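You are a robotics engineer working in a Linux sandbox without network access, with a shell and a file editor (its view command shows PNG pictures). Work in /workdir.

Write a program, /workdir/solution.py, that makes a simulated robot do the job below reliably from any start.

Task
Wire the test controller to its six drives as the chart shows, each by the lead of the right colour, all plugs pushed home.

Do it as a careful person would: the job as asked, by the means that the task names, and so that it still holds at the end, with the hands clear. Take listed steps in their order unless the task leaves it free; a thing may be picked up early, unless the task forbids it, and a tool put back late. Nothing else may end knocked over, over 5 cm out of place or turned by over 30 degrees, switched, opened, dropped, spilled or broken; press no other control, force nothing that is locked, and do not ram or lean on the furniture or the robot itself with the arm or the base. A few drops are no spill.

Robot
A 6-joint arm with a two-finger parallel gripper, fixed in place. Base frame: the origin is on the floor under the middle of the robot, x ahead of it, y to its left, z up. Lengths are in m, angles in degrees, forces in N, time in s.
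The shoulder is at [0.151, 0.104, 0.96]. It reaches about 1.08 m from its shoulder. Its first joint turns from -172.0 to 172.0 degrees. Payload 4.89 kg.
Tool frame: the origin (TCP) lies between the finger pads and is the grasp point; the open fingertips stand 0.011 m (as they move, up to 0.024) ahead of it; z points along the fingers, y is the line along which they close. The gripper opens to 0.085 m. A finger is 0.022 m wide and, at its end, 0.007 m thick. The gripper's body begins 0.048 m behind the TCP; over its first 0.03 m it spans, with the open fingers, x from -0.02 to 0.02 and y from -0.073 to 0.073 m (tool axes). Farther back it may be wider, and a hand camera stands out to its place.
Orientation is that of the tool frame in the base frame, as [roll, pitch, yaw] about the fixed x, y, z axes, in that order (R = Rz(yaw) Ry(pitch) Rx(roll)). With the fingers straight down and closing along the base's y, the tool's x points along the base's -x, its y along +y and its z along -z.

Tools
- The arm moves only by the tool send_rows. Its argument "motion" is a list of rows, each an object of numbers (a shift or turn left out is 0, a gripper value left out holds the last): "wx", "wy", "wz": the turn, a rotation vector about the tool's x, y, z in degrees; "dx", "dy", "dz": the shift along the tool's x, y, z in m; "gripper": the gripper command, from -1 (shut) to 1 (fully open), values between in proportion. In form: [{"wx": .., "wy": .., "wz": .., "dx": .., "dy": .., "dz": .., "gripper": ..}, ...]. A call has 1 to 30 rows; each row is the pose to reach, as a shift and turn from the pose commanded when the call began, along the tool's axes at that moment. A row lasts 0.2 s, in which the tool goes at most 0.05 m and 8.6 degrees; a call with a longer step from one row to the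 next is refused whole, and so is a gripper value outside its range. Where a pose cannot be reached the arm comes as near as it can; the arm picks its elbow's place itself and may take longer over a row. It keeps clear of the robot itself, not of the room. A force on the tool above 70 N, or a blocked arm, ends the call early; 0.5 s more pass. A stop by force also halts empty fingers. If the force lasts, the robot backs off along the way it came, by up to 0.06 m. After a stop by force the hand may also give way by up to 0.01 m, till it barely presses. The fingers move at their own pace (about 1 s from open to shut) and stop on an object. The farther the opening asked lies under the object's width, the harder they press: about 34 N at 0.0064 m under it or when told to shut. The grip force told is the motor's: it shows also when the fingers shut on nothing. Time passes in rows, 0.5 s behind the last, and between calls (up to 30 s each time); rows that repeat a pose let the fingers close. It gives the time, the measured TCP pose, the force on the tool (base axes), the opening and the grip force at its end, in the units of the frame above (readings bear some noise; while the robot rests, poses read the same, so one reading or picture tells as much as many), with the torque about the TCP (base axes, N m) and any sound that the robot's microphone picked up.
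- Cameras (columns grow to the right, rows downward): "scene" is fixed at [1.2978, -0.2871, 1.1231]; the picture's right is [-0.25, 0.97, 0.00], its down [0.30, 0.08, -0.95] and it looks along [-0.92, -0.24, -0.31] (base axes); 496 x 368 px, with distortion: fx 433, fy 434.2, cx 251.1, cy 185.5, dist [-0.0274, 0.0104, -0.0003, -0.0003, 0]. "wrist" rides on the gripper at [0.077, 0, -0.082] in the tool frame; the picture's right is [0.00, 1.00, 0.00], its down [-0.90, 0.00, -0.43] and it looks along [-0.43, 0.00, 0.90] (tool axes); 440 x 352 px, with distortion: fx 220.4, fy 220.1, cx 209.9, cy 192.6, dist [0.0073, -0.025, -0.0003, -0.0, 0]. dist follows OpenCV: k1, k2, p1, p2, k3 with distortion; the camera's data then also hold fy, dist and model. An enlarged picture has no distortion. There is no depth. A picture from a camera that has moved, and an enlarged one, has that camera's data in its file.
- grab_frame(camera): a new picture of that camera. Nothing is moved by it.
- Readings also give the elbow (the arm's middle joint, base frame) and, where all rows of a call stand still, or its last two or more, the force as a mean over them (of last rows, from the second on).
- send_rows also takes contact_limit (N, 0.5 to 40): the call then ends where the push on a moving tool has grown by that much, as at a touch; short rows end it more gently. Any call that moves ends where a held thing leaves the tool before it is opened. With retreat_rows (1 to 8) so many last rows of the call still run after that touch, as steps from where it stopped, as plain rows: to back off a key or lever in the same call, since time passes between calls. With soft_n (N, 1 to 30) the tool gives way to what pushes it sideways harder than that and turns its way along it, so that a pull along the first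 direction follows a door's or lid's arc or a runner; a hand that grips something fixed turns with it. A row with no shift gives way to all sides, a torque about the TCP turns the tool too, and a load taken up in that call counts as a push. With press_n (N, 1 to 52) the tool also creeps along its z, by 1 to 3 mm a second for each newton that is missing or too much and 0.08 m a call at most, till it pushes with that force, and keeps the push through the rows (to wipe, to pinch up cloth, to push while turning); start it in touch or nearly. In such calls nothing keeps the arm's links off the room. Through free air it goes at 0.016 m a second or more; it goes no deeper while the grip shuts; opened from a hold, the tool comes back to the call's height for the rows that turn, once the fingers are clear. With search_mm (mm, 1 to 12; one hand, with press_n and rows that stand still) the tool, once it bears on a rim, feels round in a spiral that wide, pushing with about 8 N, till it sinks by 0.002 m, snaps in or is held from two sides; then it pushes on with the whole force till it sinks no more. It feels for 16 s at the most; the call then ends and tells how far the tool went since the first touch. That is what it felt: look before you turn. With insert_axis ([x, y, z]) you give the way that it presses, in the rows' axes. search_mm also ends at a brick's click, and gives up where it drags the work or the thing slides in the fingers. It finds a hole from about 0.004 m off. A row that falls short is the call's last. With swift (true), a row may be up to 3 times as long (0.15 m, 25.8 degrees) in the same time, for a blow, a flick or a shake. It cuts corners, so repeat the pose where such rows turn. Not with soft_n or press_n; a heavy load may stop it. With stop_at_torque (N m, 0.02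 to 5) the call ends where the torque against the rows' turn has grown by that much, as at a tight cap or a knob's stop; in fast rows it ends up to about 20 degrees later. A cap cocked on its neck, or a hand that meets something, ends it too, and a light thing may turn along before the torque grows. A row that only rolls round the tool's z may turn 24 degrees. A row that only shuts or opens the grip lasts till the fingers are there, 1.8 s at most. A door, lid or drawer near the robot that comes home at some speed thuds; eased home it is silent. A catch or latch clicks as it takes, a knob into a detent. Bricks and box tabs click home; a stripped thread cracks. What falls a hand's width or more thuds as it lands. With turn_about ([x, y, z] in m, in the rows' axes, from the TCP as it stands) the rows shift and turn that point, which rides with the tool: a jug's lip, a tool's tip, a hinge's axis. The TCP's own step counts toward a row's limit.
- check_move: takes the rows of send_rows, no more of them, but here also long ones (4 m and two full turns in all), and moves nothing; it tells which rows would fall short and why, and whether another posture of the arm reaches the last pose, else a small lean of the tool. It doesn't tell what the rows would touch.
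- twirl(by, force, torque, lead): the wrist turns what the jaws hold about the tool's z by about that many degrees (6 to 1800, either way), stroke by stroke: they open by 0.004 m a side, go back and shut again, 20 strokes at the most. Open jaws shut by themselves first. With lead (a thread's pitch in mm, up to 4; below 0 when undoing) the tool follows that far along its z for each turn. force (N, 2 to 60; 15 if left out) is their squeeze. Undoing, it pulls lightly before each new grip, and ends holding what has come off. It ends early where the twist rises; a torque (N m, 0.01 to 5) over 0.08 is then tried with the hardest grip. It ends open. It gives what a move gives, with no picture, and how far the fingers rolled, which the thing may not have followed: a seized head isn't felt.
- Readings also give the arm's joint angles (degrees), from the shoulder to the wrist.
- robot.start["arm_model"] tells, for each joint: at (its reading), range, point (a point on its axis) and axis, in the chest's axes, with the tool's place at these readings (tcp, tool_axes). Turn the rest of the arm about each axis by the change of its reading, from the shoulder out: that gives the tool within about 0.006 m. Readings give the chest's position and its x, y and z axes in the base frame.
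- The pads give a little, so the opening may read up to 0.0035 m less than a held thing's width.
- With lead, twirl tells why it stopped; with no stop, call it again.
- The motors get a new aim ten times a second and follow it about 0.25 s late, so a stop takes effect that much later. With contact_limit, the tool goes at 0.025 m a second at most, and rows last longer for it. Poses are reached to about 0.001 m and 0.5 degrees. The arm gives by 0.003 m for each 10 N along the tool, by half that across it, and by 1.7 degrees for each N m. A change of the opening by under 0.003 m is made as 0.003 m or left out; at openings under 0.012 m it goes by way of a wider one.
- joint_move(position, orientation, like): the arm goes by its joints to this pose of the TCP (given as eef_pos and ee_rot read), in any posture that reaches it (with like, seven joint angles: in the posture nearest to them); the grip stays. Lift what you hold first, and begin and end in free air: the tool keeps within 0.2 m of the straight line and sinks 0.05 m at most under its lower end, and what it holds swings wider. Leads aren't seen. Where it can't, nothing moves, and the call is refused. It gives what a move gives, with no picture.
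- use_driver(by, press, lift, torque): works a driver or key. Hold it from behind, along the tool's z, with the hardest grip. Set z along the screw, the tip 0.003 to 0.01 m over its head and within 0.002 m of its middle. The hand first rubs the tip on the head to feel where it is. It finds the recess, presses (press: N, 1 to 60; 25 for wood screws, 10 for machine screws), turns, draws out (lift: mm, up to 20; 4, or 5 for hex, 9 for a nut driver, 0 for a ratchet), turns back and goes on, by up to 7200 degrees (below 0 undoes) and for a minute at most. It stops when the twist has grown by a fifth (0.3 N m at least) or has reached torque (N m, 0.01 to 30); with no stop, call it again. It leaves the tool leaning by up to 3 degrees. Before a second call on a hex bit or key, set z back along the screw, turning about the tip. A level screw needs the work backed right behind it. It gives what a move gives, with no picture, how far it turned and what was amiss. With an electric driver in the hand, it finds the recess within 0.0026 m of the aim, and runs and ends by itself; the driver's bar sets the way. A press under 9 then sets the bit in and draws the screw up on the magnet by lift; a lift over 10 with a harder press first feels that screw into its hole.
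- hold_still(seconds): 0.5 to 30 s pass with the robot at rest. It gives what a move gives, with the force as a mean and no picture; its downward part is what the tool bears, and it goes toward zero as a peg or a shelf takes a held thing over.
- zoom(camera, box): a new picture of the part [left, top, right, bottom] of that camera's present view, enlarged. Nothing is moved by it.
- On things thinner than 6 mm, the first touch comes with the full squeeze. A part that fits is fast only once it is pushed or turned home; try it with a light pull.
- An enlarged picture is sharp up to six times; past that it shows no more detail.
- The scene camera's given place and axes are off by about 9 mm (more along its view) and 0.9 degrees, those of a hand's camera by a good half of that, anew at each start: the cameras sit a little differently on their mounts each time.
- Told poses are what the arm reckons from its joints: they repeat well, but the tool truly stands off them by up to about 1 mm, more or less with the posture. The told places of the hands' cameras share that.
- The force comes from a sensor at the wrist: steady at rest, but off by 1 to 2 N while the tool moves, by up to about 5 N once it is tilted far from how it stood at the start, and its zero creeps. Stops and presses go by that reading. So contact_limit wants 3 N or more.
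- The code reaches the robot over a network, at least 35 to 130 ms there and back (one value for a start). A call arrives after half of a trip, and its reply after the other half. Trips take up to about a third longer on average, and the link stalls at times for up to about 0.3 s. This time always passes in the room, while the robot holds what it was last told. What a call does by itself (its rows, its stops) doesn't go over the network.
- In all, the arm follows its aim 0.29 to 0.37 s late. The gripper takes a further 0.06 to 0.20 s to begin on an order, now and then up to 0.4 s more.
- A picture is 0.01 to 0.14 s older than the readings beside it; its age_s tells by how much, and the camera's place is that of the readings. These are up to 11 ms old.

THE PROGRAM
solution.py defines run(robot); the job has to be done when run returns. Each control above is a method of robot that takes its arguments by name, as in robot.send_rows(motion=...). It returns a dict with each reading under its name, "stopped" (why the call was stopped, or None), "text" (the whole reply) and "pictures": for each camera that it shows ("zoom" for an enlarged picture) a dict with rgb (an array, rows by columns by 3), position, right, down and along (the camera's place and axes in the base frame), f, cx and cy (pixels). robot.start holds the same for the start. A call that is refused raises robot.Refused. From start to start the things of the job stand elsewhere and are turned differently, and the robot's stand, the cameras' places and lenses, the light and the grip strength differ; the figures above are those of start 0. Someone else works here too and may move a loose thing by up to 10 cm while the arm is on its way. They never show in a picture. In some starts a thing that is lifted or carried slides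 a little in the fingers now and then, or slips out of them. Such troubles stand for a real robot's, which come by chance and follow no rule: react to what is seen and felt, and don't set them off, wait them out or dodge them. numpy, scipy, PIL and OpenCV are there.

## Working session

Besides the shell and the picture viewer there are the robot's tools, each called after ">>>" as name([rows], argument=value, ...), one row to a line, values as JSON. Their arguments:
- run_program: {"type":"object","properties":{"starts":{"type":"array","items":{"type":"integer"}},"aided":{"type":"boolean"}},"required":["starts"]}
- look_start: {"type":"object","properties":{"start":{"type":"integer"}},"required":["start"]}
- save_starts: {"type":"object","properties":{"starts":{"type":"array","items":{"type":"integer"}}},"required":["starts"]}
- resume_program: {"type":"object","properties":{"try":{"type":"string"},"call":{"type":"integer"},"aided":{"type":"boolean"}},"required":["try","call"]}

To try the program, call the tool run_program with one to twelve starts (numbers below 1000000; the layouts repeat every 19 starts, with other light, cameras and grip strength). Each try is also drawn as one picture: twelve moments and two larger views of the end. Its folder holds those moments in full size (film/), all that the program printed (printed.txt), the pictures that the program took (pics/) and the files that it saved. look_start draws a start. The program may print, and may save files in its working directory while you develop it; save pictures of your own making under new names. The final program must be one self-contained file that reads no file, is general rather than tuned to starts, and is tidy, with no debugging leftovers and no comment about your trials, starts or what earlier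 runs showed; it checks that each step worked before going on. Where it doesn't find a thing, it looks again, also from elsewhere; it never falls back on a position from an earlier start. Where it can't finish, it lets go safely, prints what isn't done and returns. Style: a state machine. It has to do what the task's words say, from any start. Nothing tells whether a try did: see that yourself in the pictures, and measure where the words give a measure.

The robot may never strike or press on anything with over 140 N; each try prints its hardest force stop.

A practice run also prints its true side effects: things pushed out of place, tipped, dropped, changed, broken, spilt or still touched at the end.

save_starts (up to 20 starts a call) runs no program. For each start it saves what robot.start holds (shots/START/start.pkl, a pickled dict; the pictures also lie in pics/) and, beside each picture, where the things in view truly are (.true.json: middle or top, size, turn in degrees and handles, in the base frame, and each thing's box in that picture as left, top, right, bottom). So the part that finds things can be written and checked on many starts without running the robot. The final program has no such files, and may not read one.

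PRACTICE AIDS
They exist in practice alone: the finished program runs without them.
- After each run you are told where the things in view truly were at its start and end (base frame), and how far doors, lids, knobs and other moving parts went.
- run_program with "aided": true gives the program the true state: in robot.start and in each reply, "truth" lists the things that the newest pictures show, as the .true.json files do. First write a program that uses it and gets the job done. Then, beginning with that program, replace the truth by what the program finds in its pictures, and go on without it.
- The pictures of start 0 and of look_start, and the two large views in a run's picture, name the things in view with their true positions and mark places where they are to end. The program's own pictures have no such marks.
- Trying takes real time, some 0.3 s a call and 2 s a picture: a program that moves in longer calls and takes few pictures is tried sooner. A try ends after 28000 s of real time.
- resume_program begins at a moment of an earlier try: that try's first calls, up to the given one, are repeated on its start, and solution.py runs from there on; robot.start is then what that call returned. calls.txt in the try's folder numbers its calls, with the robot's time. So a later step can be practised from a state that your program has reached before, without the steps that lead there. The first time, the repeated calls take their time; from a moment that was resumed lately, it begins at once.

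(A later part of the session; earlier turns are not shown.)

```bash
cd /workdir && cat src/c_plug.py
```

```text
# ----------------------------------------------------------------------------------- colours

# Hue range and least saturation of each lead, once the bench's own colour is divided out.
HUES = {"red": (-14, 10.5, 0.46), "orange": (10.5, 29, 0.48), "yellow": (29, 62, 0.46),
        "green": (85, 178, 0.27), "purple": (255, 330, 0.3)}
COLOURS = (*HUES, "white")


def ramp(values, middle, width):
    return np.clip((values - middle) / width + 0.5, 0, 1).astype(np.float32)


def bench_colour(rgb, otherwise):
    pixels = rgb[::3, ::3].reshape(-1, 3).astype(np.float32)
    red, green, blue = pixels.T
    bluish = (blue > 1.08 * red) & (blue > 0.97 * green) & (green > 1.03 * red) & (blue > 70) & (blue < 1.6 * red)
    return np.median(pixels[bluish], axis=0) if bluish.mean() > 0.02 else otherwise


def colour_maps(rgb, bench):
    """For each lead's colour and for the bare bench, how much each pixel looks like it (0 to 1).

    In an overexposed picture, orange looks yellowish where its red is clipped, and white is hardly brighter
    than the bench.
    """
    bench = np.float32(bench_colour(rgb, bench))
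    relative = cv2.GaussianBlur(rgb.astype(np.float32), (0, 0), 0.5) / bench
    hue, saturation, value = cv2.split(cv2.cvtColor(relative, cv2.COLOR_RGB2HSV))
    hue = (hue + 25) % 360 - 25
    clipped = (ndimage.maximum_filter(rgb[..., 0], 3) >= 248) & (hue > 25)
    hue = np.where(clipped, np.maximum(hue - np.interp(bench[0], [140, 205], [1, 11]), 25), hue)
    maps = {name: ramp(saturation, least, 0.18) * ramp(value, 0.3, 0.2) * ((hue > low) & (hue <= high))
            for name, (low, high, least) in HUES.items()}
    neutral = ramp(relative[..., 0] / np.maximum(relative[..., 2], 0.01), 1.1, 0.08) * ramp(-saturation, -0.4, 0.08)
    maps["white"] = neutral * ramp(relative[..., 1], min(1.05, 0.85 * 255 / bench[1]), 0.35) * (hue < 70)
    _, saturation, value = cv2.split(cv2.cvtColor(cv2.GaussianBlur(relative, (0, 0), 1.2), cv2.COLOR_RGB2HSV))
    maps["bare"] = np.float32((saturation < 0.13) & (value > 0.55))
    return maps


# ------------------------------------------------------------------------------------- plugs

# A plug's corners from the cord to the tip: distance along its axis from the barrel's middle, radius.
PLUG_PROFILE = 0.001 * np.array([(-22, 2), (-22, 3.4), (-12, 5.1), (-12, 6.6), (-10.6, 8), (10.6, 8), (12, 7),
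                                 (12.6, 8), (19.2, 8), (20, 7.2), (20, 4.5), (31, 4.5), (32, 3.5), (32, 0)])
PLUG_REAR, BARREL_REAR, BARREL_FRONT, PLUG_SHOULDER, PLUG_TIP = -0.022, -0.012, 0.012, 0.020, 0.032
PLUG_RINGS = PLUG_PROFILE[[4, 7]]
PLUG_RADIUS = 0.008
CORD_RADIUS = 0.002
CORD_LENGTH = 0.35


@dataclass
class Plug:
    colour: str
    centre: np.ndarray      # the middle of the barrel
    axis: np.ndarray        # toward the tip
    score: float = 0.0

    def along(self, distance):
        return self.centre + distance * self.axis


def plug_radius(along):
    return np.interp(along, PLUG_PROFILE[:, 0] + 1e-7 * np.arange(len(PLUG_PROFILE)), PLUG_PROFILE[:, 1],
                     left=CORD_RADIUS, right=0.0)


def plug_outline(centre, axis, eye):
    """Points of a plug's outline as seen from `eye`, and their outward normals."""
    eye_along = (eye - centre) @ axis
    toward = eye - centre - eye_along * axis
    distance = np.linalg.norm(toward)
    toward = toward / distance
    side = np.cross(axis, toward)
    edges = np.diff(PLUG_PROFILE, axis=0)
    tilts = np.arctan2(-edges[:, 1], edges[:, 0])
    samples = []
    for (start, radius), (length, growth), tilt in zip(PLUG_PROFILE, edges, tilts):
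        if length > 0.004:
            share = np.linspace(0.08, 0.92, round(length / 0.0015))
            along, radii = start + share * length, radius + share * growth
            cosine = np.clip((radii - np.tan(tilt) * (eye_along - along)) / distance, -1, 1)
            samples.append(np.column_stack([along, radii, np.arccos(cosine), np.full(len(share), tilt)]))
    for (along, radius), before, after in zip(PLUG_PROFILE[1:], tilts, tilts[1:]):
        count = round(np.pi * radius / 0.001)
        angles = (np.arange(count) + 0.5) * np.pi / count
        tilt = np.arctan((radius - distance * np.cos(angles)) / (eye_along - along + 1e-9))
        corner = np.column_stack([np.full(count, along), np.full(count, radius), angles, tilt])
        samples.append(corner[(tilt >= before) & (tilt <= after)])
    samples = np.vstack(samples)
    along, radius, angle, tilt = np.vstack([samples, samples * [1, 1, -1, 1]]).T[..., None]
    outward = np.cos(angle) * toward + np.sin(angle) * side
    points = centre + along * axis + radius * outward
    normals = np.cos(tilt) * outward + np.sin(tilt) * axis
    sight = points[:, None] - centre + unit(eye - points)[:, None] * np.arange(0.001, 0.02, 0.001)[:, None]
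    depth = sight @ axis
    hidden = np.linalg.norm(sight - depth[..., None] * axis, axis=-1) < plug_radius(depth) - 0.00015
    visible = ~hidden.any(axis=1)
    return points[visible], normals[visible]


def held_outline(centre, axis, eye):
    """The outline of a plug between the pads: they hide its flanks, but its rings show from so near."""
    points, normals = plug_outline(centre, axis, eye)
    side = unit(np.cross(axis, eye - centre))
    angles = np.radians(np.arange(-50, 51, 7))[:, None]
    arc = np.cos(angles) * np.cross(side, axis) + np.sin(angles) * side
    for along, radius in PLUG_RINGS:
        ring = centre + along * axis + radius * arc
        points = np.vstack([points, ring])
        normals = np.vstack([normals, unit(np.cross(np.cross(axis, arc), eye - ring))])
    shown = np.abs((points - centre) @ side) < 0.0068
    return points[shown], normals[shown]


def find_edges(view, points, normals, reach):
    """How far along its normal each outline point finds an edge in the picture, and how clear it is."""
    pixel = np.linalg.norm(points.mean(axis=0) - view.place) / view.focal[0]
    step = pixel / 2
    offsets = np.arange(-round(reach / step) - 3, round(reach / step) + 4) * step
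    tangents = np.cross(normals, unit(points - view.place))
    lines = points[:, None] + offsets[:, None] * normals[:, None]
    image = np.sqrt(view.rgb.astype(np.float32) + 20)
    colours = np.mean([view.sample(lines + shift * pixel * tangents[:, None], image)[0] for shift in (-1, 0, 1)], 0)
    slope = np.linalg.norm(ndimage.gaussian_filter1d(colours, 1.6, axis=1, order=1), axis=-1)
    weighted = slope * np.exp(-0.5 * (offsets / (0.8 * reach)) ** 2)
    weighted[:, 1:-1] *= (slope[:, 1:-1] >= slope[:, :-2]) & (slope[:, 1:-1] >= slope[:, 2:])
    best = weighted[:, 2:-2].argmax(axis=1) + 2
    before, peak, after = (slope[np.arange(len(points)), best + k] for k in (-1, 0, 1))
    found = offsets[best] + step * np.clip(0.5 * (before - after) / np.minimum(before - 2 * peak + after, -1e-9), -1, 1)
    clear = np.clip(weighted[np.arange(len(points)), best] / 0.3, 0, 1)
    return found, clear * view.inside(view.project(points), 3)


def fit_plug(views, plug, frame, spread, reaches=(0.003, 0.002, 0.0012, 0.0008, 0.0006), outline=plug_outline):
    """Refine a plug on the edges in `views`; its score becomes the share of its outline that fits.

    `spread` tells how far the pose may be off: three shifts and three turns along the columns of `frame`.
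    """
    change = np.zeros(6)
    centre, axis = plug.centre, plug.axis
    for reach in reaches:
        slopes, misses, clears = [], [], []
        for view in views:
            points, normals = outline(centre, axis, view.place)
            found, clear = find_edges(view, points, normals, reach)
            slopes.append(np.hstack([normals @ frame, np.cross(points - centre, normals) @ frame]))
            misses.append(found)
            clears.append(clear)
        slopes, misses, clears = np.vstack(slopes), np.concatenate(misses), np.concatenate(clears)
        step, left, tolerance = np.zeros(6), misses, max(0.4 * reach, 0.0002)
        for _ in range(6):
            weights = clears / (1 + (left / tolerance) ** 2) ** 2 / (3 * tolerance) ** 2
            normal = slopes.T @ (slopes * weights[:, None]) + np.diag(1 / spread ** 2)
            step = np.linalg.solve(normal, slopes.T @ (weights * misses) - change / spread ** 2)
            left = misses - slopes @ step
        change += step
        centre, axis = centre + frame @ step[:3], turn(frame @ step[3:]) @ axis
    return Plug(plug.colour, centre, axis, float(np.mean((np.abs(left) < 0.0004) * (clears > 0.3))))


def fit_lying_plug(view, plug):
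    """Refine a plug that was spotted; if it fits badly, it is also sought a little turned and shifted."""
    frame, spread = hand_axes(heading_of(plug.axis)), np.array([0.004, 0.004, 0.003, 0.01, 0.1, 0.15])
    fits = []
    for shift, angle in product((0, -0.003, 0.003), (0, -0.14, 0.14)):
        fits.append(fit_plug([view], Plug(plug.colour, plug.along(shift), turn(angle * UP) @ plug.axis), frame, spread))
        if fits[-1].score > 0.75:
            break
    return max(fits, key=lambda fit: fit.score)


def right_way_round(view, bench, plug):
    """A white plug's two ends look much alike: the rear is the brighter one and has the cord."""
    white, brightness = colour_maps(view.rgb, bench)["white"], grey(view.rgb) + 1
    middle, side = plug.along((BARREL_REAR + PLUG_SHOULDER) / 2), unit(np.cross(UP, plug.axis))

    def like_rear(way):
        fan = np.array([turn(angle * UP) @ way for angle in np.radians(np.arange(-30, 31, 5))])
        cords = middle + 0.027 * way + fan[:, None] * np.arange(0.004, 0.018, 0.001)[:, None]
        bands = [patch(middle + along * way, way, side, 0.003, half_width, 0.0005)
                 for along, half_width in ((0.012, 0.006), (0.021, 0.003))]
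        return (view.sample(cords, white)[0].mean(axis=1).max()
                + sum(np.log(view.sample(band, brightness)[0].mean()) for band in bands))

    if like_rear(-plug.axis) > like_rear(plug.axis):
        return plug
    return fit_lying_plug(view, Plug(plug.colour, 2 * middle - plug.centre, -plug.axis))


def fit_held_plug(view, expected, hand):
    """The plug between the fingers. If it isn't as expected, it may have slid, or its cord may have swung it."""
    spread = np.array([0.004, 0.0015, 0.004, 0.01, 0.2, 0.015])

    def fit(along=0.0, aside=0.0, down=0.0, pitch=0.0):
        centre = expected.along(along) + hand @ [0, aside, down]
        start = Plug(expected.colour, centre, turn(pitch * hand[:, 1]) @ expected.axis)
        return fit_plug([view], start, hand, spread, outline=held_outline)

    def merit(plug):
        return plug.score - 10 * np.linalg.norm(plug.centre - expected.centre)

    best = fit()
    asides = [(0, aside, 0, 0) for aside in (-0.0015, 0.0015, -0.003, 0.003)]
    swings = [(0, 0, 0, pitch) for pitch in (-0.3, -0.5, -0.7, -0.9)]
    slides = product((0, -0.005, 0.005, -0.01, 0.01), [0], (0, -0.005, 0.005), (0, -0.25, 0.25))
    for shift in (*asides, *swings, *slides):
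        if best.score > 0.8:
            break
        found = fit(*shift)
        if found.score > 0.72 and merit(found) > merit(best) + 0.03 and (found.axis - expected.axis) @ hand[:, 2] < 0.4:
            best = found
    return best


def colour_share(view, maps, plug):
    """How much of a plug's barrel shows its colour."""
    points = patch(plug.centre, plug.axis, unit(np.cross(UP, plug.axis)), 0.008, 0.004, 0.001)
    return float(np.mean(np.prod(view.sample(points, maps[plug.colour]), axis=0)))


def stray_share(view, bench, plug, place, hand):
    """How much of a held plug's back is covered between the pads by a lead of another colour."""
    middle = (place - plug.centre) @ plug.axis
    along = np.clip(middle + np.linspace(-0.009, 0.009, 19), PLUG_REAR, BARREL_FRONT - 0.004)
    across = np.linspace(-0.007, 0.007, 15)[:, None] * hand[:, 1]
    points = plug.along(along[:, None, None]) + across - 0.006 * hand[:, 2]
    maps = colour_maps(view.rgb, bench)
    return max(np.mean(view.sample(points, maps[colour])[0]) for colour in COLOURS if colour != plug.colour)


def seated_outline(centre, axis, eye):
    """The outline of a plug whose pin is in a socket."""
    points, normals = plug_outline(centre, axis, eye)
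    shown = (points - centre) @ axis < PLUG_SHOULDER - 0.001
    return points[shown], normals[shown]


def fit_seated_plug(view, bench, home):
    """The plug that sits in a socket, at `home` or standing out from it; None if there is none of its colour."""
    frame, spread = hand_axes(heading_of(home.axis)), np.array([0.004, 0.002, 0.0005, 0.01, 0.02, 0.03])
    fits = [fit_plug([view], Plug(home.colour, home.along(-out), home.axis), frame, spread, outline=seated_outline)
            for out in (0.0, 0.0025, 0.005, 0.0075, 0.01)]
    best = max(fits, key=lambda fit: fit.score)
    print("  seated", home.colour, round(1000 * (home.centre - best.centre) @ home.axis, 1), round(best.score, 2), round(colour_share(view, colour_maps(view.rgb, bench), best), 2))  # DEV
    return best if best.score > 0.4 and colour_share(view, colour_maps(view.rgb, bench), best) > 0.3 else None


def plug_pattern(colour, heading, step):
    """Weights that sum a colour map to about 1 over a plug that lies along `heading`, and less elsewhere."""
    reach = round(0.04 / step)
    rows, columns = np.mgrid[-reach:reach + 1, -reach:reach + 1] * step
    along = columns * np.cos(heading) + rows * np.sin(heading)
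    aside = np.abs(rows * np.cos(heading) - columns * np.sin(heading))

    def part(rear, front, inner, outer):
        mask = ramp(along, rear, step) * ramp(-along, -front, step) * ramp(-aside, -outer, step)
        mask = mask * ramp(aside, inner, step) if inner else mask
        return mask / mask.sum()

    pattern = (0.7 * part(-0.011, 0.011, 0, 0.007) + 0.2 * part(-0.021, -0.013, 0, 0.0035)
               + 0.1 * part(-0.028, -0.023, 0, 0.0018)
               - 0.5 * part(-0.012, 0.016, 0.0105, 0.0135) - 0.25 * part(-0.026, -0.016, 0.0065, 0.0105))
    if colour == "white":
        return pattern - 0.15 * part(0.034, 0.039, 0, 0.004)
    return pattern - 0.4 * part(0.015, 0.03, 0, 0.005)


def spot_plugs(colour, image, grid, step, least=0.45):
    """Plugs lying flat in a colour map that is laid out on the level `grid`, the clearest first."""
    thick = cv2.blur(image, (round(0.011 / step) | 1,) * 2)
    seeds = np.argwhere((thick > 0.55) & (thick == ndimage.maximum_filter(thick, round(0.012 / step) | 1)))
    across, down = unit(grid[0, 1] - grid[0, 0]), unit(grid[1, 0] - grid[0, 0])
    headings = np.radians(np.arange(0, 360, 10))
    patterns = [plug_pattern(colour, heading, step) for heading in headings]
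    slack = round(0.012 / step)
    pad = len(patterns[0]) // 2 + slack
    padded = np.pad(image, pad)
    plugs, tried = [], []
    for seed in seeds:
        if any(np.linalg.norm(seed - other) * step < 0.008 for other in tried) or len(tried) > 40:
            continue
        tried.append(seed)
        window = padded[seed[0]:seed[0] + 2 * pad + 1, seed[1]:seed[1] + 2 * pad + 1]
        scores = np.array([cv2.matchTemplate(window, pattern, cv2.TM_CCORR) for pattern in patterns])
        k, i, j = np.unravel_index(scores.argmax(), scores.shape)
        centre = grid[tuple(seed)] + step * ((j - slack) * across + (i - slack) * down)
        axis = np.cos(headings[k]) * across + np.sin(headings[k]) * down
        plugs.append(Plug(colour, centre, axis, float(scores.max())))
    kept = []
    for plug in sorted(plugs, key=lambda plug: -plug.score):
        if plug.score > least and all(np.linalg.norm(plug.centre - other.centre) > 0.0145 for other in kept):
            kept.append(plug)
    return kept
```

```bash
cd /workdir && cat src/e_plan.py && cat fc.py fc2.py
```

```text
# ---------------------------------------------------------------------- the order of the work

SET_ASIDE_OUT = 0.205       # this far from the row, a plug is clear of the cords that hang between sockets


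def under_drape(plug, ends, row):
    """Whether a cord between the sockets `ends` comes to lie over a plug, or to shut it in."""
    low, high = sorted(row.local(end.place)[0] for end in ends)
    left, out, _ = row.local([plug.along(PLUG_SHOULDER), plug.along(PLUG_REAR)]).T
    inset = np.minimum(high - left, left - low)
    return bool(np.any((inset > -0.03) & (out < np.clip(0.09 + 0.75 * inset, 0.09, 0.16))))


def order_costs(free_plugs, leads, crossings, row):
    """For each lead, the least trouble in wiring all of them if it goes first.

    It is trouble if an earlier lead covers a later one's plugs, or is pulled from under a later one.
    """
    covered = {(colour, other): np.array([under_drape(plug, leads[other], row) for plug in plugs], bool)
               for colour, plugs in free_plugs.items() for other in free_plugs}
    costs = {}
    for order in permutations(free_plugs):
        cost = 0.0
        for index, colour in enumerate(order):
            hidden = np.any([covered[colour, other] for other in order[:index]], axis=0)
            cost += 1.0 if np.all(hidden) else 0.25 * np.any(hidden)
            cost += 0.6 * any((colour, other) in crossings for other in order[index + 1:])
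        costs[order[0]] = min(cost, costs.get(order[0], np.inf))
    return costs


def crowding(bench_map, room, edges, centres, axes):
    """A cost for plugs that lie at `centres`: of being near other things or near the rim of the bench."""
    body = centres[:, None] + np.array([-0.04, -0.02, 0.0, 0.02, 0.035])[:, None] * axes[:, None]
    return (np.maximum(0.05 - bench_map.at(body, room).min(axis=1), 0) / 0.025) ** 2 / 2 \
        + (np.maximum(0.085 - bench_map.at(centres, edges), 0) / 0.015) ** 2 / 2


def spots_on_bench(arm, row):
    """Places for a plug in front of the row, without those where the arm would come near its mast."""
    spots = [row.point(left, out, PLUG_RADIUS)
             for out in np.arange(0.07, 0.231, 0.01) for left in np.arange(-0.42, 0.421, 0.01)]
    postures = [arm.solve(spot, hand_axes(row.heading)) for spot in spots]
    return np.array([spot for spot, joints in zip(spots, postures)
                     if joints is None or np.degrees(joints[0]) > MAST_ANGLE + 5])


def plan_landings(arm, ends, spots, bench_map, room, edges, row):
    """For each socket of a lead that may be filled first: a cost, the socket, and where the other plug is to lie."""
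    left, out, _ = row.local(spots).T
    for first, second in permutations(ends):
        away = (spots - first.seated_plug(row).centre) * [1, 1, 0]
        span = np.linalg.norm(away, axis=1)
        costs = (crowding(bench_map, room, edges, spots, unit(away)) + 8 * np.abs(0.33 - span) + 100 * (span > 0.34)
                 + 100 * (away @ (second.place - first.place) <= 0) + 15 * np.maximum(0.19 - out, 0)
                 + 15 * np.maximum(np.abs(left) - 0.28, 0))
        for index in np.argsort(costs)[:40:4]:
            joints = arm.solve(spots[index] + 0.02 * UP, hand_axes(heading_of(away[index])))
            awkward = 1.5 if joints is None else max(abs(np.degrees(joints[5])) - 140, 0) / 30
            yield costs[index] + awkward, first, spots[index]


def nearness_to_mates(places, origin, mates, row):
    """A cost for bringing a plug from `origin` to `places`: of coming near its lead's other plug, or past it."""
    return sum(50 * np.clip(0.045 - (places - mate.centre) @ row.left * np.sign((origin - mate.centre) @ row.left),
                            0, 0.06) for mate in mates)


def plan_resting_place(plug, wanted_out, anchor, mates, avoided, spots, bench_map, room, edges, row):
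    """Where to lay a plug down about `wanted_out` from the row, within its cord's reach: the cost and the place."""
    left, out, _ = row.local(spots).T
    costs = (crowding(bench_map, room, edges, spots, np.tile(row.inward, (len(spots), 1)))
             + 60 * np.abs(wanted_out - out) + 15 * np.abs(left - row.local(plug.along(-0.04))[0])
             + nearness_to_mates(spots, plug.centre, mates, row)
             + sum(3 * (np.linalg.norm(spots - place, axis=1) < 0.035) for place in avoided))
    if anchor is not None:
        costs += 100 * np.maximum(np.linalg.norm(spots - anchor, axis=1) - 0.3, 0)
    return costs.min(), spots[costs.argmin()]


def cord_to_plug(bench_map, colour, plug, anchor, loose, row):
    """Points along a lead's cord toward a plug that is hard to take, and how much lead is left at each.

    If the plug isn't seen, the cord is followed from its seated end, or else from its outermost bend.
    """
    if plug is not None:
        points = bench_map.trace_cord(colour, plug.along(PLUG_REAR), heading_of(-plug.axis), 0.2)
        return points[::-1], (np.arange(len(points)) * TRACE_STEP - PLUG_REAR)[::-1]
    if anchor is not None:
        start = bench_map.slide_along_sight(anchor, PLUG_RADIUS)
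        heading, length = row.heading + 180, CORD_LENGTH
    else:
        cells = bench_map.grid[bench_map.lead_mask(colour, loose)]
        if not len(cells):
            return np.zeros((0, 3)), np.zeros(0)
        start = cells[row.local(cells)[:, 1].argmax()]
        heading, length = row.heading + 90, CORD_LENGTH / 2
    points = bench_map.trace_cord(colour, start, heading, length)
    return points, length - np.arange(len(points)) * TRACE_STEP - PLUG_REAR


def plan_cord_grasp(arm, colour, points, tails, bench_map, edges, row, seated, failed_places):
    """Where and how to pinch a cord near its plug: an index into `points` and the hand's axes, or None."""
    options = []
    for index in range(2, len(points) - 2):
        point, ahead = points[index], unit(points[index + 2] - points[index - 2])
        if tails[index] < 0.045 or row.local(point)[1] < 0.03 or bench_map.at([point], edges)[0] < 0.012:
            continue
        under_hand = patch(point, ahead, np.cross(UP, ahead), 0.016, 0.022, 0.002)
        under_fingers = under_hand[np.abs(np.arange(-11, 12)) > 3].reshape(-1, 3)
        clutter = np.mean(bench_map.at(under_fingers, bench_map.maps[colour]))
        clutter += 4 * sum(np.mean(bench_map.at(under_hand.reshape(-1, 3), bench_map.maps[other]))
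                           for other in COLOURS if other != colour)
        bend = np.linalg.norm(points[index + 2] + points[index - 2] - 2 * point) / TRACE_STEP
        hanging = any(np.linalg.norm(point - plug.along(PLUG_REAR)) < 0.08 for plug in seated)
        tried = sum(np.linalg.norm((point - place)[:2]) < 0.02 for place in failed_places)
        options.append((8 * clutter + bend + 10 * abs(tails[index] - 0.065) + hanging + tried, index, ahead))
    best, least = None, np.inf
    for cost, index, ahead in sorted(options, key=lambda option: option[0]):
        point = bench_map.slide_along_sight(points[index], CORD_RADIUS)
        for sign in (1, -1) if cost < least else ():
            axes, lean_cost = grasp_axes(arm, Plug("", point, sign * ahead), row, seated)
            if cost + 3 * lean_cost < least:
                best, least = (index, axes), cost + 3 * lean_cost
    return best


def plan_drag(hold, tail, end, anchor, mates, spots, bench_map, room, edges, row):
    """Where to draw a cord that is held at `hold`, so that its plug trails from `end` to a free place."""
    back = end - spots
    distance = np.linalg.norm(back, axis=1)
    places = spots + back * np.minimum(tail / distance, 1)[:, None]
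    costs = (crowding(bench_map, room, edges, places, unit(back)) + nearness_to_mates(places, end, mates, row)
             + 25 * np.abs(SET_ASIDE_OUT - row.local(places)[:, 1]) + 5 * np.linalg.norm(spots - hold, axis=1)
             + 200 * np.maximum(0.05 - (distance - tail), 0))
    if anchor is not None:
        slack = max(CORD_LENGTH - tail - 0.01, np.linalg.norm(hold - anchor))
        costs += 1000 * np.maximum(np.linalg.norm(spots - anchor, axis=1) - slack, 0)
    return spots[costs.argmin()]
from ov import *
from multiprocessing import Pool
def work(run):
    r=load(run); row,fix=calib(run); a=Arm(type('R',(),{'start':r[0][2]})); a.fix=fix; out=[]; S=surveys(run)
    bench=bench_colour(pic(r,S[0][0])['rgb'],None)
    for l in open(f'runs/{run}/log.txt'):
        m=re.match(r'   #(\d+) zoom',l)
        if m: n=int(m.group(1))
        if l.startswith('state'): state=l.split()[1]
        if l.startswith('  chose'): colour=l.split()[1]
        if state=='take_plug' and (l.startswith('  held') or l.startswith('  unclear')):
            if l.startswith('  held'): x=np.array(list(map(float,re.findall(r'-?\d+\.\d*(?:e-?\d+)?',l))))[:6]
            else: x=np.array([0,0,0.0165,-1,0,0])
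            out.append((run,n,colour,pic(r,n),fix,x,bench,r[0][2] if not out else None))
    return out
runs=[d[5:] for pre in sys.argv[1:] for d in sorted(glob.glob(f'runs/{pre}*'))]
D=[]
with Pool(2) as p:
    for o in p.imap(work,runs):
        a=Arm(type('R',(),{'start':o[0][7]})); a.fix=o[0][4]
        for run,n,c,pc,fix,x,bench,_ in o:
            a.take(pc); D.append((run,n,c,pc,fix,x,bench,a.place.copy(),a.axes.copy()))
pickle.dump(D,open('tmp/fc.pkl','wb')); print(len(D))
from ov import *
D=pickle.load(open('tmp/fc.pkl','rb')); R=[]
for run,n,c,pc,fix,x,bench,place,axes in D:
    v=View(pc,fix); plug=Plug(c,place+axes@x[:3],axes@x[3:])
    R.append((stray_share(v,bench,plug,place,axes),run,n,c,v.rgb[::-1,::-1]))
R.sort(key=lambda r:-r[0]); print([round(float(r[0]),3) for r in R[:45]]); print([round(float(r[0]),3) for r in R if r[1]=='022_start720'])
k=int(sys.argv[1]); R=R[k:k+24]
show([r[4][:,70:-70] for r in R],6,0.82,[f'{r[0]:.2f} {r[1][9:]} {r[2]} {r[3]}' for r in R])
```

```bash
cd /workdir && cat src/a_base.py
```

```text
"""Wire the test controller to its six drives as the chart shows.

The hand camera finds the controller, is calibrated on its ports, and reads the chart and the
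drives' names. Then, plug by plug, a state machine surveys the bench, picks a free plug, measures
it in the fingers, lines it up with its socket and pushes it home. At the end each plug is looked
at closely, and any that stands out is plugged in again.
"""
from collections import Counter
from dataclasses import dataclass
from itertools import permutations, product

import cv2
import numpy as np
from scipy import ndimage
from scipy.optimize import least_squares, linear_sum_assignment
from scipy.spatial.transform import Rotation
from scipy.stats import theilslopes

UP = np.array([0.0, 0.0, 1.0])

# The equipment, in metres.
USUAL_BENCH_HEIGHT = 0.74   # only aims the first looks; the height is then measured
BOX_HEIGHT = 0.07
PORT_HEIGHT = 0.036
PORT_PITCH = 0.045
PORT_OFFSETS = PORT_PITCH * (2.5 - np.arange(6))
HOLE_RADIUS = 0.0049
RIM_RADIUS = 0.0058

# The robot.
MAST_ANGLE = -107.5         # of the first joint; beyond it the arm meets the robot's own mast
FULL_OPENING = 0.085
FINGER_TIP = 0.0235         # how far the nearly shut fingertips stand ahead of the TCP
FINGER_HALF_WIDTH = 0.011
FINGER_THICKNESS = 0.007


# ---------------------------------------------------------------------------------- geometry

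def unit(v):
    v = np.asarray(v, float)
    return v / np.linalg.norm(v, axis=-1, keepdims=True)


def wrap(degrees):
    return (degrees + 180.0) % 360.0 - 180.0


def turn(rotvec):
    return Rotation.from_rotvec(rotvec).as_matrix()


def level(heading):
    """The horizontal unit vector of a heading in degrees."""
    return np.array([np.cos(np.radians(heading)), np.sin(np.radians(heading)), 0.0])


def heading_of(v):
    return float(np.degrees(np.arctan2(v[1], v[0])))


def hand_axes(heading, pitch=0.0, roll=0.0):
    """Tool axes with the camera facing `heading`; pitch swings the fingers ahead, roll to the left."""
    ahead = level(heading)
    upright = np.column_stack([-ahead, np.cross(UP, ahead), -UP])
    return upright @ turn([-np.radians(roll), 0, 0]) @ turn([0, -np.radians(pitch), 0])


def split_axes(axes):
    """Tool axes as a heading and the rotation vector that leans the upright hand."""
    hinge = np.cross(-UP, axes[:, 2])
    size = np.linalg.norm(hinge)
    lean = hinge / size * np.arctan2(size, -axes[2, 2]) if size > 1e-9 else np.zeros(3)
    return heading_of(-(turn(-lean) @ axes)[:, 0]), lean


@dataclass
class Row:
    """The plane of the sockets. Its origin is on the bench, under the middle of the ports."""
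    origin: np.ndarray
    heading: float

    @property
    def inward(self):
        return level(self.heading)

    @property
    def left(self):
        return level(self.heading + 90.0)

    @property
    def axes(self):
        return np.array([self.left, -self.inward, UP])

    def point(self, left, out, up):
        return self.origin + np.array([left, out, up]) @ self.axes

    def local(self, points):
        """Points as (to the left, out from the sockets, above the bench)."""
        return (np.asarray(points) - self.origin) @ self.axes.T


class View:
    """A picture with its camera; `fix` is a shift and a turn of the camera in its own axes."""

    def __init__(self, picture, fix=np.zeros(6)):
        self.rgb = np.asarray(picture["rgb"])
        self.told_place = np.array(picture["position"], float)
        told = np.column_stack([picture["right"], picture["down"], picture["along"]])
        self.told_axes = Rotation.from_matrix(told).as_matrix()
        self.focal = np.array([picture["f"], picture.get("fy", picture["f"])])
        self.centre = np.array([picture["cx"], picture["cy"]])
        self.dist = np.array(picture.get("dist", np.zeros(5)), float)
        self.correct(fix)

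    def correct(self, fix):
        self.place = self.told_place + self.told_axes @ fix[:3]
        self.axes = self.told_axes @ turn(fix[3:])

    def project(self, points):
        local = (np.asarray(points) - self.place) @ self.axes
        depth = np.maximum(local[..., 2], 1e-3)
        x, y = local[..., 0] / depth, local[..., 1] / depth
        if self.dist.any():
            k1, k2, p1, p2, k3 = self.dist
            r2 = np.minimum(x * x + y * y, 2.0)
            gain = 1 + r2 * (k1 + r2 * (k2 + r2 * k3))
            x, y = (x * gain + 2 * p1 * x * y + p2 * (r2 + 2 * x * x),
                    y * gain + 2 * p2 * x * y + p1 * (r2 + 2 * y * y))
        return np.stack([x, y], -1) * self.focal + self.centre

    def inside(self, pixels, margin=0.0):
        height, width = self.rgb.shape[:2]
        return np.all((pixels >= margin) & (pixels <= np.array([width, height]) - 1 - margin), axis=-1)

    def rays(self, pixels):
        pixels = np.asarray(pixels, float)
        flat = ((pixels - self.centre) / self.focal).reshape(-1, 1, 2)
        flat = cv2.undistortPoints(flat, np.eye(3), self.dist).reshape(pixels.shape)
        return unit(np.concatenate([flat, np.ones(pixels.shape[:-1] + (1,))], -1) @ self.axes.T)

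    def on_plane(self, pixels, point, normal):
        rays = self.rays(pixels)
        return self.place + rays * ((point - self.place) @ normal / (rays @ normal))[..., None]

    def sample(self, points, image=None):
        """The picture (or an image of its size) at a grid of points, and where it has them in view."""
        pixels = self.project(points).astype(np.float32)
        values = cv2.remap(self.rgb if image is None else image, pixels[..., 0], pixels[..., 1],
                           cv2.INTER_LINEAR, borderMode=cv2.BORDER_REPLICATE)
        return values, self.inside(pixels)


def patch(centre, across, down, half_width, half_height, step):
    """A grid of points on a plane, with `centre` in its middle."""
    columns = np.arange(-round(half_width / step), round(half_width / step) + 1) * step
    rows = np.arange(-round(half_height / step), round(half_height / step) + 1) * step
    return centre + columns[None, :, None] * across + rows[:, None, None] * down


def grey(rgb):
    return cv2.cvtColor(rgb, cv2.COLOR_RGB2GRAY).astype(np.float32)


def disc(radius):
    return cv2.getStructuringElement(cv2.MORPH_ELLIPSE, (2 * radius + 1, 2 * radius + 1))


# --------------------------------------------------------------------------------------- arm

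class Trouble(Exception):
    """A step didn't work as it should."""


class Arm:
    """Motion in the base frame, reach, and the hand camera."""

    JOINTS = [0, 1, 3, 4, 5, 6]

    def __init__(self, robot):
        self.robot = robot
        self.sounds = []
        self.fix = np.zeros(6)
        self.note(robot.start)
        model = robot.start["arm_model"]
        chest, chest_axes = np.array(robot.start["chest position"]), np.array(robot.start["chest axes"])
        self.home = np.radians(model["at"])[self.JOINTS]
        self.limits = np.radians(model["range"])[self.JOINTS]
        self.limits[0, 0] = np.radians(MAST_ANGLE)
        self.pivots = chest + np.array(model["point"])[self.JOINTS] @ chest_axes
        self.hinges = unit(np.array(model["axis"])[self.JOINTS] @ chest_axes)
        self.home_place, self.home_axes = self.place, self.axes
        self.wrist = robot.start["pictures"]["wrist"]
        first = View(self.wrist)
        self.mount_place = (first.told_place - self.place) @ self.axes
        self.mount_axes = self.axes.T @ first.told_axes

    def note(self, reply):
        self.reply = reply
        self.place = np.array(reply["eef_pos"], float)
        self.axes = Rotation.from_euler("xyz", reply["ee_rot"], degrees=True).as_matrix()
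        self.joints = np.radians(reply["joint angles"])[self.JOINTS]
        self.force = np.array(reply.get("mean force", reply["ft_force"]), float)
        self.gap = float(reply["finger_gap"])
        self.sounds += [line for line in reply["text"].splitlines() if line.startswith("heard")]

    def heard(self, word):
        return any(word in line for line in self.sounds)

    def solve(self, place, axes):
        """Joint angles for a pose in the arm's present posture, or None if it has none."""
        joints = self.joints.copy()
        swing = np.radians(wrap(self.azimuth(place) - self.azimuth(self.place)))
        joints[0] += swing
        joints[2] = np.clip(joints[2], 0.9, 2.0)
        joints[5] += swing - np.radians(wrap(split_axes(axes)[0] - split_axes(self.axes)[0]))
        for _ in range(30):
            rotation, shift, pivots, hinges = np.eye(3), np.zeros(3), [], []
            steps = turn(self.hinges * (joints - self.home)[:, None])
            for pivot, hinge, step in zip(self.pivots, self.hinges, steps):
                pivots.append(rotation @ pivot + shift)
                hinges.append(rotation @ hinge)
                rotation = rotation @ step
                shift = pivots[-1] - rotation @ pivot
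            tcp = rotation @ self.home_place + shift
            twist = Rotation.from_matrix(axes @ (rotation @ self.home_axes).T).as_rotvec()
            error = np.r_[place - tcp, 0.3 * twist]
            if np.linalg.norm(error) < 5e-4:
                joints[5] = np.radians(wrap(np.degrees(joints[5])))
                return joints
            jacobian = np.vstack([np.cross(hinges, tcp - np.array(pivots)).T, 0.3 * np.array(hinges).T])
            change = np.linalg.solve(jacobian.T @ jacobian + 1e-4 * np.eye(6), jacobian.T @ error)
            joints += change * min(1.0, 0.5 / np.abs(change).max())
            joints[2] = max(joints[2], 0.1)
        return None

    def reaches(self, place, axes):
        joints = self.solve(place, axes)
        if joints is None:
            return False
        spare = np.radians([2, 2, 14, 2, 2, 1.5])
        return bool(np.all((joints > self.limits[:, 0] + spare) & (joints < self.limits[:, 1] - 0.03)))

    def azimuth(self, place):
        return heading_of(place - self.pivots[0])

    def lean_to_reach(self, place, axes):
        """`axes`, leaned outward or away from the mast no more than it takes to reach `place`."""
        hinges = np.array([level(self.azimuth(place) - 97.0), level(self.azimuth(place) + 173.0)])
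        for lean in sorted(product(range(0, 50, 4), range(0, 37, 4)), key=np.linalg.norm):
            leaned = turn(np.radians(lean) @ hinges) @ axes
            if self.reaches(place, leaned):
                return leaned
        return axes

    def rows(self, motion, **options):
        self.note(self.robot.send_rows(motion=motion, **options))
        return self.reply["stopped"]

    def follow(self, poses, opening=None, **options):
        """Go through poses that are one row apart; tells why it stopped early, or None."""
        poses = list(poses)
        while poses:
            motion = []
            while poses and len(motion) < 30:
                twist = Rotation.from_matrix(self.axes.T @ poses[0][1]).as_rotvec(degrees=True)
                if motion and np.linalg.norm(twist) > 150:
                    break
                shift = (poses.pop(0)[0] - self.place) @ self.axes
                row = dict(zip(("dx", "dy", "dz", "wx", "wy", "wz"), map(float, np.r_[shift, twist])))
                if opening is not None:
                    row["gripper"] = grip_command(opening)
                motion.append(row)
            stopped = self.rows(motion, **options)
            if stopped:
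                return stopped
        return None

    def path(self, goals, step):
        """Rows through the goals, turning the hand the way that its last joint allows."""
        place, (heading, lean) = self.place, split_axes(self.axes)
        roll = np.degrees(self.joints[5])
        poses = []
        for goal, axes in goals:
            goal_heading, goal_lean = split_axes(axes)
            joints = self.solve(goal, axes)
            swing = wrap(self.azimuth(goal) - self.azimuth(place))
            spin = wrap(goal_heading - heading)
            goal_roll = wrap(roll + swing - spin) if joints is None else np.degrees(joints[5])
            spin -= 360.0 * round((goal_roll - (roll + swing - spin)) / 360.0)
            angle = np.hypot(spin, np.degrees(np.linalg.norm(goal_lean - lean)))
            count = int(np.ceil(max(np.linalg.norm(goal - place) / step, angle / 7.0, 1.0)))
            for share in np.arange(1, count + 1) / count:
                poses.append((place + share * (goal - place),
                              turn(lean + share * (goal_lean - lean)) @ hand_axes(heading + share * spin)))
            place, heading, lean, roll = goal, goal_heading, goal_lean, goal_roll
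        return poses

    def move(self, *goals, step=0.04, opening=None):
        """Move through (place, axes) goals in free air and check the arrival."""
        for _ in range(2):
            poses = self.path(goals, step)
            stopped = self.follow(poses + poses[-1:], opening)
            miss = np.linalg.norm(self.place - goals[-1][0])
            if not stopped and miss < 0.006:
                return
            if stopped or miss > 0.02:
                break
            goals = goals[-1:]
        raise Trouble(f"a move fell short ({stopped})")

    def feel(self, goal, limit, step=0.004, axes=None):
        """Move slowly toward `goal`; tells whether something pushed back by `limit` newtons."""
        poses = self.path([(goal, self.axes if axes is None else axes)], step)
        return self.follow(poses, contact_limit=limit) is not None

    def grip(self, opening):
        self.rows([{"gripper": grip_command(opening)}])

    def rest(self, seconds=0.5):
        self.note(self.robot.hold_still(seconds=seconds))

    def camera_pose(self, camera_place, axes):
        """The hand's pose that puts its camera at a place."""
        return camera_place - axes @ self.mount_place, axes

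    def look(self, at=None, zoom=1.0):
        """A picture of the hand camera, enlarged round the point `at` if one is given."""
        if at is None:
            return self.take(self.robot.grab_frame(camera="wrist")["pictures"]["wrist"])
        axes = self.axes @ self.mount_axes
        now = dict(self.wrist, position=self.place + self.axes @ self.mount_place,
                   right=axes[:, 0], down=axes[:, 1], along=axes[:, 2])
        full = np.array(self.wrist["rgb"].shape[1::-1], float)
        corner = np.clip(View(now, self.fix).project(at) - full / zoom / 2, 0, full - full / zoom)
        box = [int(v) for v in np.r_[corner, corner + full / zoom]]
        return self.take(self.robot.zoom(camera="wrist", box=box)["pictures"]["zoom"])

    def take(self, picture):
        view = View(picture, self.fix)
        self.axes = view.told_axes @ self.mount_axes.T
        self.place = view.told_place - self.axes @ self.mount_place
        return view


def grip_command(opening):
    return float(np.clip(2 * opening / FULL_OPENING - 1, -1, 1))
```

```bash
cd /workdir && cat src/d_bench.py
```

```text
# ------------------------------------------------------------------------ the bench's top

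TRACE_STEP = 0.006


@dataclass
class Socket:
    name: str
    place: np.ndarray
    colour: str = ""            # of the lead that belongs in it
    filled: bool = False
    stands_out: float = 0.0     # how far its plug was last seen to stand out
    seen_home: bool = False
    redone: int = 0

    def seated_plug(self, row):
        return Plug(self.colour, self.place - PLUG_SHOULDER * row.inward, row.inward)


def near_plug(points, plug, margin, eye=None):
    """Which of the points lie over a plug, as seen from `eye` or from straight above."""
    ends = np.array([plug.along(PLUG_REAR), plug.along(PLUG_TIP)])
    if eye is not None:
        ends = eye + (ends - eye) * ((points[..., 2].mean() - eye[2]) / (ends[:, 2:] - eye[2]))
    length = np.linalg.norm((ends[1] - ends[0])[:2])
    direction = (ends[1] - ends[0])[:2] / length
    offsets = (points - ends[0])[..., :2]
    along = PLUG_REAR + (offsets @ direction) * (PLUG_TIP - PLUG_REAR) / length
    aside = np.abs(offsets @ [-direction[1], direction[0]])
    radius = np.maximum(plug_radius(along - margin), plug_radius(along + margin))
    return (along > PLUG_REAR - margin) & (along < PLUG_TIP + margin) & (aside < radius + margin)


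class BenchMap:
    """Colour maps of a piece of the bench, laid out on a level grid at the height of a lying plug."""

    def __init__(self, views, grid, step, row, seated, bench):
        self.views, self.grid, self.step, self.row = views, grid, step, row
        self.maps = {kind: np.zeros(grid.shape[:2], np.float32) for kind in (*COLOURS, "bare")}
        self.view_maps = []
        best = np.zeros(grid.shape[:2])
        in_front = row.local(grid)[..., 1] > 0.004
        for view in views:
            maps = colour_maps(view.rgb, bench)
            self.view_maps.append(maps)
            pixels = view.project(grid)
            margin = np.minimum(pixels, np.array(view.rgb.shape[1::-1]) - 1 - pixels).min(axis=-1)
            use = in_front & (margin > best)
            best = np.where(use, margin, best)
            shown = np.ones(grid.shape[:2], bool)
            for plug in seated:
                shown &= ~near_plug(grid, plug, 0.003, view.place)
            for kind, image in self.maps.items():
                image[use] = (view.sample(grid, maps[kind])[0] * shown)[use]
        self.seen = best > 0

    def plugs(self, colour, least=0.6):
        """What looks like a plug of a colour, the likeliest first; beyond the row's ends it is less likely."""
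        plugs = spot_plugs(colour, self.maps[colour], self.grid, self.step, least)
        for plug in plugs:
            plug.score -= 0.3 * (abs(self.row.local(plug.centre)[0]) > 0.45)
        return sorted((plug for plug in plugs if plug.score > least), key=lambda plug: -plug.score)

    def at(self, points, image):
        """Values of an image on the grid at points of the bench."""
        across, down = self.grid[0, 1] - self.grid[0, 0], self.grid[1, 0] - self.grid[0, 0]
        offsets = np.asarray(points) - self.grid[0, 0]
        cells = np.array([offsets @ down, offsets @ across]) / self.step ** 2
        return ndimage.map_coordinates(np.float32(image), cells, order=1)

    def edge_distance(self):
        """How far each cell lies inside the rim of the bench's top."""
        bare = cv2.morphologyEx(np.uint8(self.maps["bare"] > 0.5), cv2.MORPH_OPEN, disc(round(0.008 / self.step)))
        labels, _ = ndimage.label(cv2.dilate(bare, disc(round(0.012 / self.step))))
        top = np.zeros_like(bare)
        if bare.any():
            main = np.uint8(labels == np.bincount(labels[bare > 0]).argmax()) * bare
            cv2.fillConvexPoly(top, cv2.convexHull(cv2.findNonZero(main)), 1)
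        return ndimage.distance_transform_edt(np.pad(top, 1))[1:-1, 1:-1] * self.step

    def lead_mask(self, colour, loose):
        """The cells that show a lead, without the metal of other plugs, which may look white."""
        mask = (self.maps[colour] > 0.5) & (np.abs(self.row.local(self.grid)[..., 0]) < 0.45)
        for plug in loose:
            if colour == "white" != plug.colour:
                mask &= ~near_plug(self.grid, plug, 0.003)
        labels, _ = ndimage.label(mask)
        return mask & (np.bincount(labels.ravel())[labels] * self.step ** 2 > 80e-6)

    def room(self, colour, loose):
        """How far each cell lies from anything but the lead of that colour."""
        own = cv2.dilate(np.uint8(self.lead_mask(colour, loose)), disc(round(0.007 / self.step))) > 0
        for plug in loose:
            if plug.colour == colour:
                own |= near_plug(self.grid, plug, 0.01)
        taken = cv2.morphologyEx(np.uint8((self.maps["bare"] < 0.5) & ~own), cv2.MORPH_OPEN, disc(2))
        return ndimage.distance_transform_edt(taken == 0) * self.step

    def crossings(self, loose):
        """The pairs of colours (lower, upper) of which the one lead passes under the other."""
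        masks = {colour: self.lead_mask(colour, loose) for colour in COLOURS}
        gaps = {colour: (cv2.morphologyEx(np.uint8(mask), cv2.MORPH_CLOSE, disc(round(0.012 / self.step))) > 0) & ~mask
                for colour, mask in masks.items()}
        hidden = {(lower, upper): np.sum(gaps[lower] & masks[upper]) * self.step ** 2
                  for lower, upper in permutations(COLOURS, 2)}
        return {(lower, upper) for (lower, upper), area in hidden.items() if area > 8e-6 + 2 * hidden[upper, lower]}

    def shows(self, plug):
        """How much of a plug's barrel shows its colour, in the view that shows it best."""
        return max(colour_share(view, maps, plug) for view, maps in zip(self.views, self.view_maps))

    def trace_cord(self, colour, start, heading, length):
        """Points along a cord from `start` on, one TRACE_STEP apart; it is followed under what crosses it."""
        image = cv2.GaussianBlur(self.maps[colour], (0, 0), 0.001 / self.step)
        points = [start]
        while len(points) * TRACE_STEP < length:
            for count, spread in ((1, 65), (2, 60), (3, 45), (4, 35), (5, 30)):
                bends = np.arange(-spread, spread + 1, 5)
                steps = TRACE_STEP * np.array([level(heading + bend) for bend in bends])
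                found = self.at(points[-1] + count * steps, image)
                scores = found + 0.5 * self.at(points[-1] + (count + 0.7) * steps, image) - np.abs(bends) / 300
                if found[scores.argmax()] > 0.35:
                    break
            else:
                break
            points += list(points[-1] + np.arange(1, count + 1)[:, None] * steps[scores.argmax()])
            heading += bends[scores.argmax()]
        return np.array(points)

    def curl(self, plug):
        """To which side of a plug its cord curls round: from -1 (to its right) to 1 (to its left)."""
        start = self.slide_along_sight(plug.along(PLUG_REAR), PLUG_RADIUS)
        steps = np.diff(self.trace_cord(plug.colour, start, heading_of(-plug.axis), 0.27), axis=0)
        headings = [heading_of(step) for step in (-plug.axis, *steps)]
        return float(np.clip(-np.sum(wrap(np.diff(headings))) / 120, -1, 1))

    def dangles(self, plug, loose, edges):
        """Whether a plug's cord goes over the bench's rim, and its other plug is nowhere on the bench."""
        cord = self.trace_cord(plug.colour, plug.along(PLUG_REAR), heading_of(-plug.axis), 0.3)
        rest = self.lead_mask(plug.colour, loose) & (edges > 0.005) & ~near_plug(self.grid, plug, 0.004)
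        thickest = cv2.blur(np.float32(rest), (round(0.011 / self.step) | 1,) * 2).max()
        return self.at(cord, edges).min() < 0.003 and thickest < 0.75

    def passes_under(self, plug, colours, others):
        """Whether a lead of one of these colours lies across a plug or across the cord behind it."""
        cord = self.trace_cord(plug.colour, plug.along(PLUG_REAR), heading_of(-plug.axis), 0.15)
        line = np.vstack([plug.along(BARREL_FRONT - 0.003), cord])
        points = np.vstack([line[:1], *(np.linspace(a, b, round(np.linalg.norm(b - a) / 0.001), endpoint=False)
                                        for a, b in zip(line, line[1:]))])
        hidden = self.at(points, self.maps[plug.colour]) < 0.4
        return any(np.sum(hidden & (self.at(points, self.lead_mask(colour, others)) > 0.6)) >= 3 for colour in colours)

    def slide_along_sight(self, point, height):
        """The place at another height over the bench that is seen in line with `point`."""
        view = min(self.views, key=lambda view: np.linalg.norm(view.project(point) - view.centre))
        return view.on_plane(view.project(point), self.row.point(0, 0, height), UP)


@dataclass
class Grasp:
    cost: float
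    axes: np.ndarray
    opening: float
    entry: float            # where along the plug the fingers come down
    hold: float             # where along the plug they shut
    back_out: float         # how far to draw the plug back from under a cord before lifting it


def hand_points(opening):
    """Points on the hand's outside, in the tool's axes."""
    half = opening / 2
    slices = [(FINGER_TIP, 0.011, half + 0.007), (0.012, 0.011, half + 0.013), (0.0, 0.011, half + 0.014),
              (-0.015, 0.012, half + 0.017), (-0.03, 0.014, half + 0.03), (-0.048, 0.02, 0.062),
              (-0.078, 0.022, 0.068), (-0.09, 0.04, 0.04), (-0.14, 0.04, 0.04)]
    points = [(x * depth, y * width, z) for z, depth, width in slices for x in (-1, 0, 1) for y in (-1, -0.6, 0.6, 1)]
    camera = [(0.077 + x, y, -0.082 + z) for x in (-0.02, 0.03) for y in (-0.025, 0.025) for z in (-0.02, 0.012)]
    return np.array(points + camera)


def hand_clearance(place, axes, opening, row, seated):
    """The least distance of the hand from the row of boxes and, seen from above, from seated plugs."""
    points = row.local(place + hand_points(opening) @ axes.T)
    left, out, up = points.T
    clearance = np.maximum.reduce([out, up - BOX_HEIGHT - 0.004, np.abs(left) - 0.415]).min()
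    for plug in seated:
        aside = np.abs(left - row.local(plug.centre)[0]) - PLUG_RADIUS
        behind = out - (PLUG_SHOULDER - PLUG_REAR)
        clearance = min(clearance, np.maximum.reduce([aside, behind, up - PORT_HEIGHT - PLUG_RADIUS]).min())
    return clearance


def grasp_place(point, axes, opening, row, floor=0.0015, deepest=0.0075):
    """The TCP's place with the fingertips round `point`, as deep as the bench allows."""
    corners = np.array([(x * FINGER_HALF_WIDTH, y * (opening / 2 + FINGER_THICKNESS), 0)
                        for x in (-1, 1) for y in (-1, 1)]) @ axes.T
    room = (point[2] + corners[:, 2].min() - row.origin[2] - floor) / -axes[2, 2]
    return point + (min(room, deepest) - FINGER_TIP) * axes[:, 2]


def grasp_axes(arm, plug, row, seated):
    """Ways to hold the hand over a plug within reach and clear of the boxes, with their cost."""
    heading = heading_of(plug.axis)
    slope = float(np.clip(np.degrees(np.arcsin(plug.axis[2])), -25, 25))
    slope = slope if abs(slope) > 8 else 0.0
    rolls = range(-24, 25, 6) if row.local(plug.centre)[2] > 0.02 else range(-12, 13, 6)
    leans = [(abs(pitch) * (1 if pitch > 0 else 3) + 2.5 * abs(roll) + 2 * abs(spin), spin, pitch, roll)
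             for spin in (0, -9, 9) for pitch in (0, 6, 12, 18, 24, 30, -6, -12) for roll in rolls]
    for cost, spin, pitch, roll in sorted(leans):
        axes = hand_axes(heading + spin, slope + pitch, roll)
        place = grasp_place(plug.centre, axes, 0.024, row)
        if hand_clearance(place, axes, 0.024, row, seated) > 0.002 and arm.reaches(place, axes) \
                and arm.reaches(place - 0.06 * axes[:, 2], axes):
            return axes, cost / 60
    return None, np.inf


def plan_grasp(arm, plug, bench_map, others, row, seated, failed_entries=()):
    """The least troublesome way to take a plug, or None.

    What lies over the plug or against it is swept aside: the open fingers come down farther off and slide along.
    """
    axes, lean_cost = grasp_axes(arm, plug, row, seated)
    if axes is None:
        return None
    step = 0.001
    ahead = level(heading_of(plug.axis))
    grid = patch(plug.centre, ahead, np.cross(UP, ahead), 0.07, 0.03, step)
    along, aside = np.meshgrid(np.arange(-70, 71) * step, np.abs(np.arange(-30, 31)) * step)
    radius = plug_radius(along)
    own = (aside < radius + 0.0025) & (along < PLUG_TIP + 0.003) | near_plug(grid, plug, 0.003)
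    low, high = np.zeros(own.shape, bool), np.zeros(own.shape, bool)
    for colour in COLOURS:
        cord = bench_map.at(grid, bench_map.maps[colour]) > 0.5
        if colour == plug.colour:
            low |= cord & ~own
            continue
        on_top = cord & (aside < radius - 0.001) & (along > PLUG_REAR)
        if colour == "white":
            cord = cv2.morphologyEx(np.uint8(cord), cv2.MORPH_OPEN, disc(1)) > 0
            on_top &= cord & (along < BARREL_FRONT - 0.002)
            cord &= ~own | on_top
        hanging = [np.linalg.norm((grid - other.along(PLUG_REAR))[..., :2], axis=-1) < 0.075
                   for other in seated if other.colour == colour]
        low |= cord
        high |= cord & (on_top.sum() > 12 or np.any(hanging, axis=0))
    solid = np.any([near_plug(grid, other, 0.0005) for other in others] + [np.zeros(own.shape, bool)], axis=0)
    covering = high & (aside < 0.012)
    grasps = []
    for opening in (0.027, 0.022):
        between = aside < opening / 2
        fingers = ~between & (aside < opening / 2 + 0.011)
        for hold in (0.0, -0.004, -0.008):
            for entry in hold + np.arange(-48, 57, 4) * step:
                landing = np.abs(along - entry) < 0.0125
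                swept = (along > min(entry, hold) - 0.0125) & (along < max(entry, hold) + 0.0125)
                in_front = along[covering & (along > entry) & (along < PLUG_TIP + 0.004)]
                cost = (lean_cost + 0.2 * (opening < 0.025) + 50 * abs(hold) + 22 * abs(entry - hold)
                        + min(np.sum(high & between & landing) / 12, 4) + np.sum(high & fingers & landing) / 200
                        + np.sum(low & (between | fingers) & swept) / 400
                        + min(np.sum(solid & (between | fingers) & landing) / 10, 5)
                        + min(np.sum(solid & (between | fingers) & swept) / 150, 1)
                        + sum(2 * (abs(entry - failed) < 0.015) for failed in failed_entries))
                back_out = PLUG_TIP + 0.008 - max(in_front.min(), hold + 0.011) if len(in_front) else 0.0
                grasps.append(Grasp(cost, axes, opening, entry, hold, back_out))
    for grasp in sorted(grasps, key=lambda grasp: grasp.cost):
        place = grasp_place(plug.along(grasp.entry), axes, grasp.opening, row)
        if hand_clearance(place, axes, grasp.opening, row, seated) > 0.002 and arm.reaches(place, axes):
            return grasp
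    return None
```

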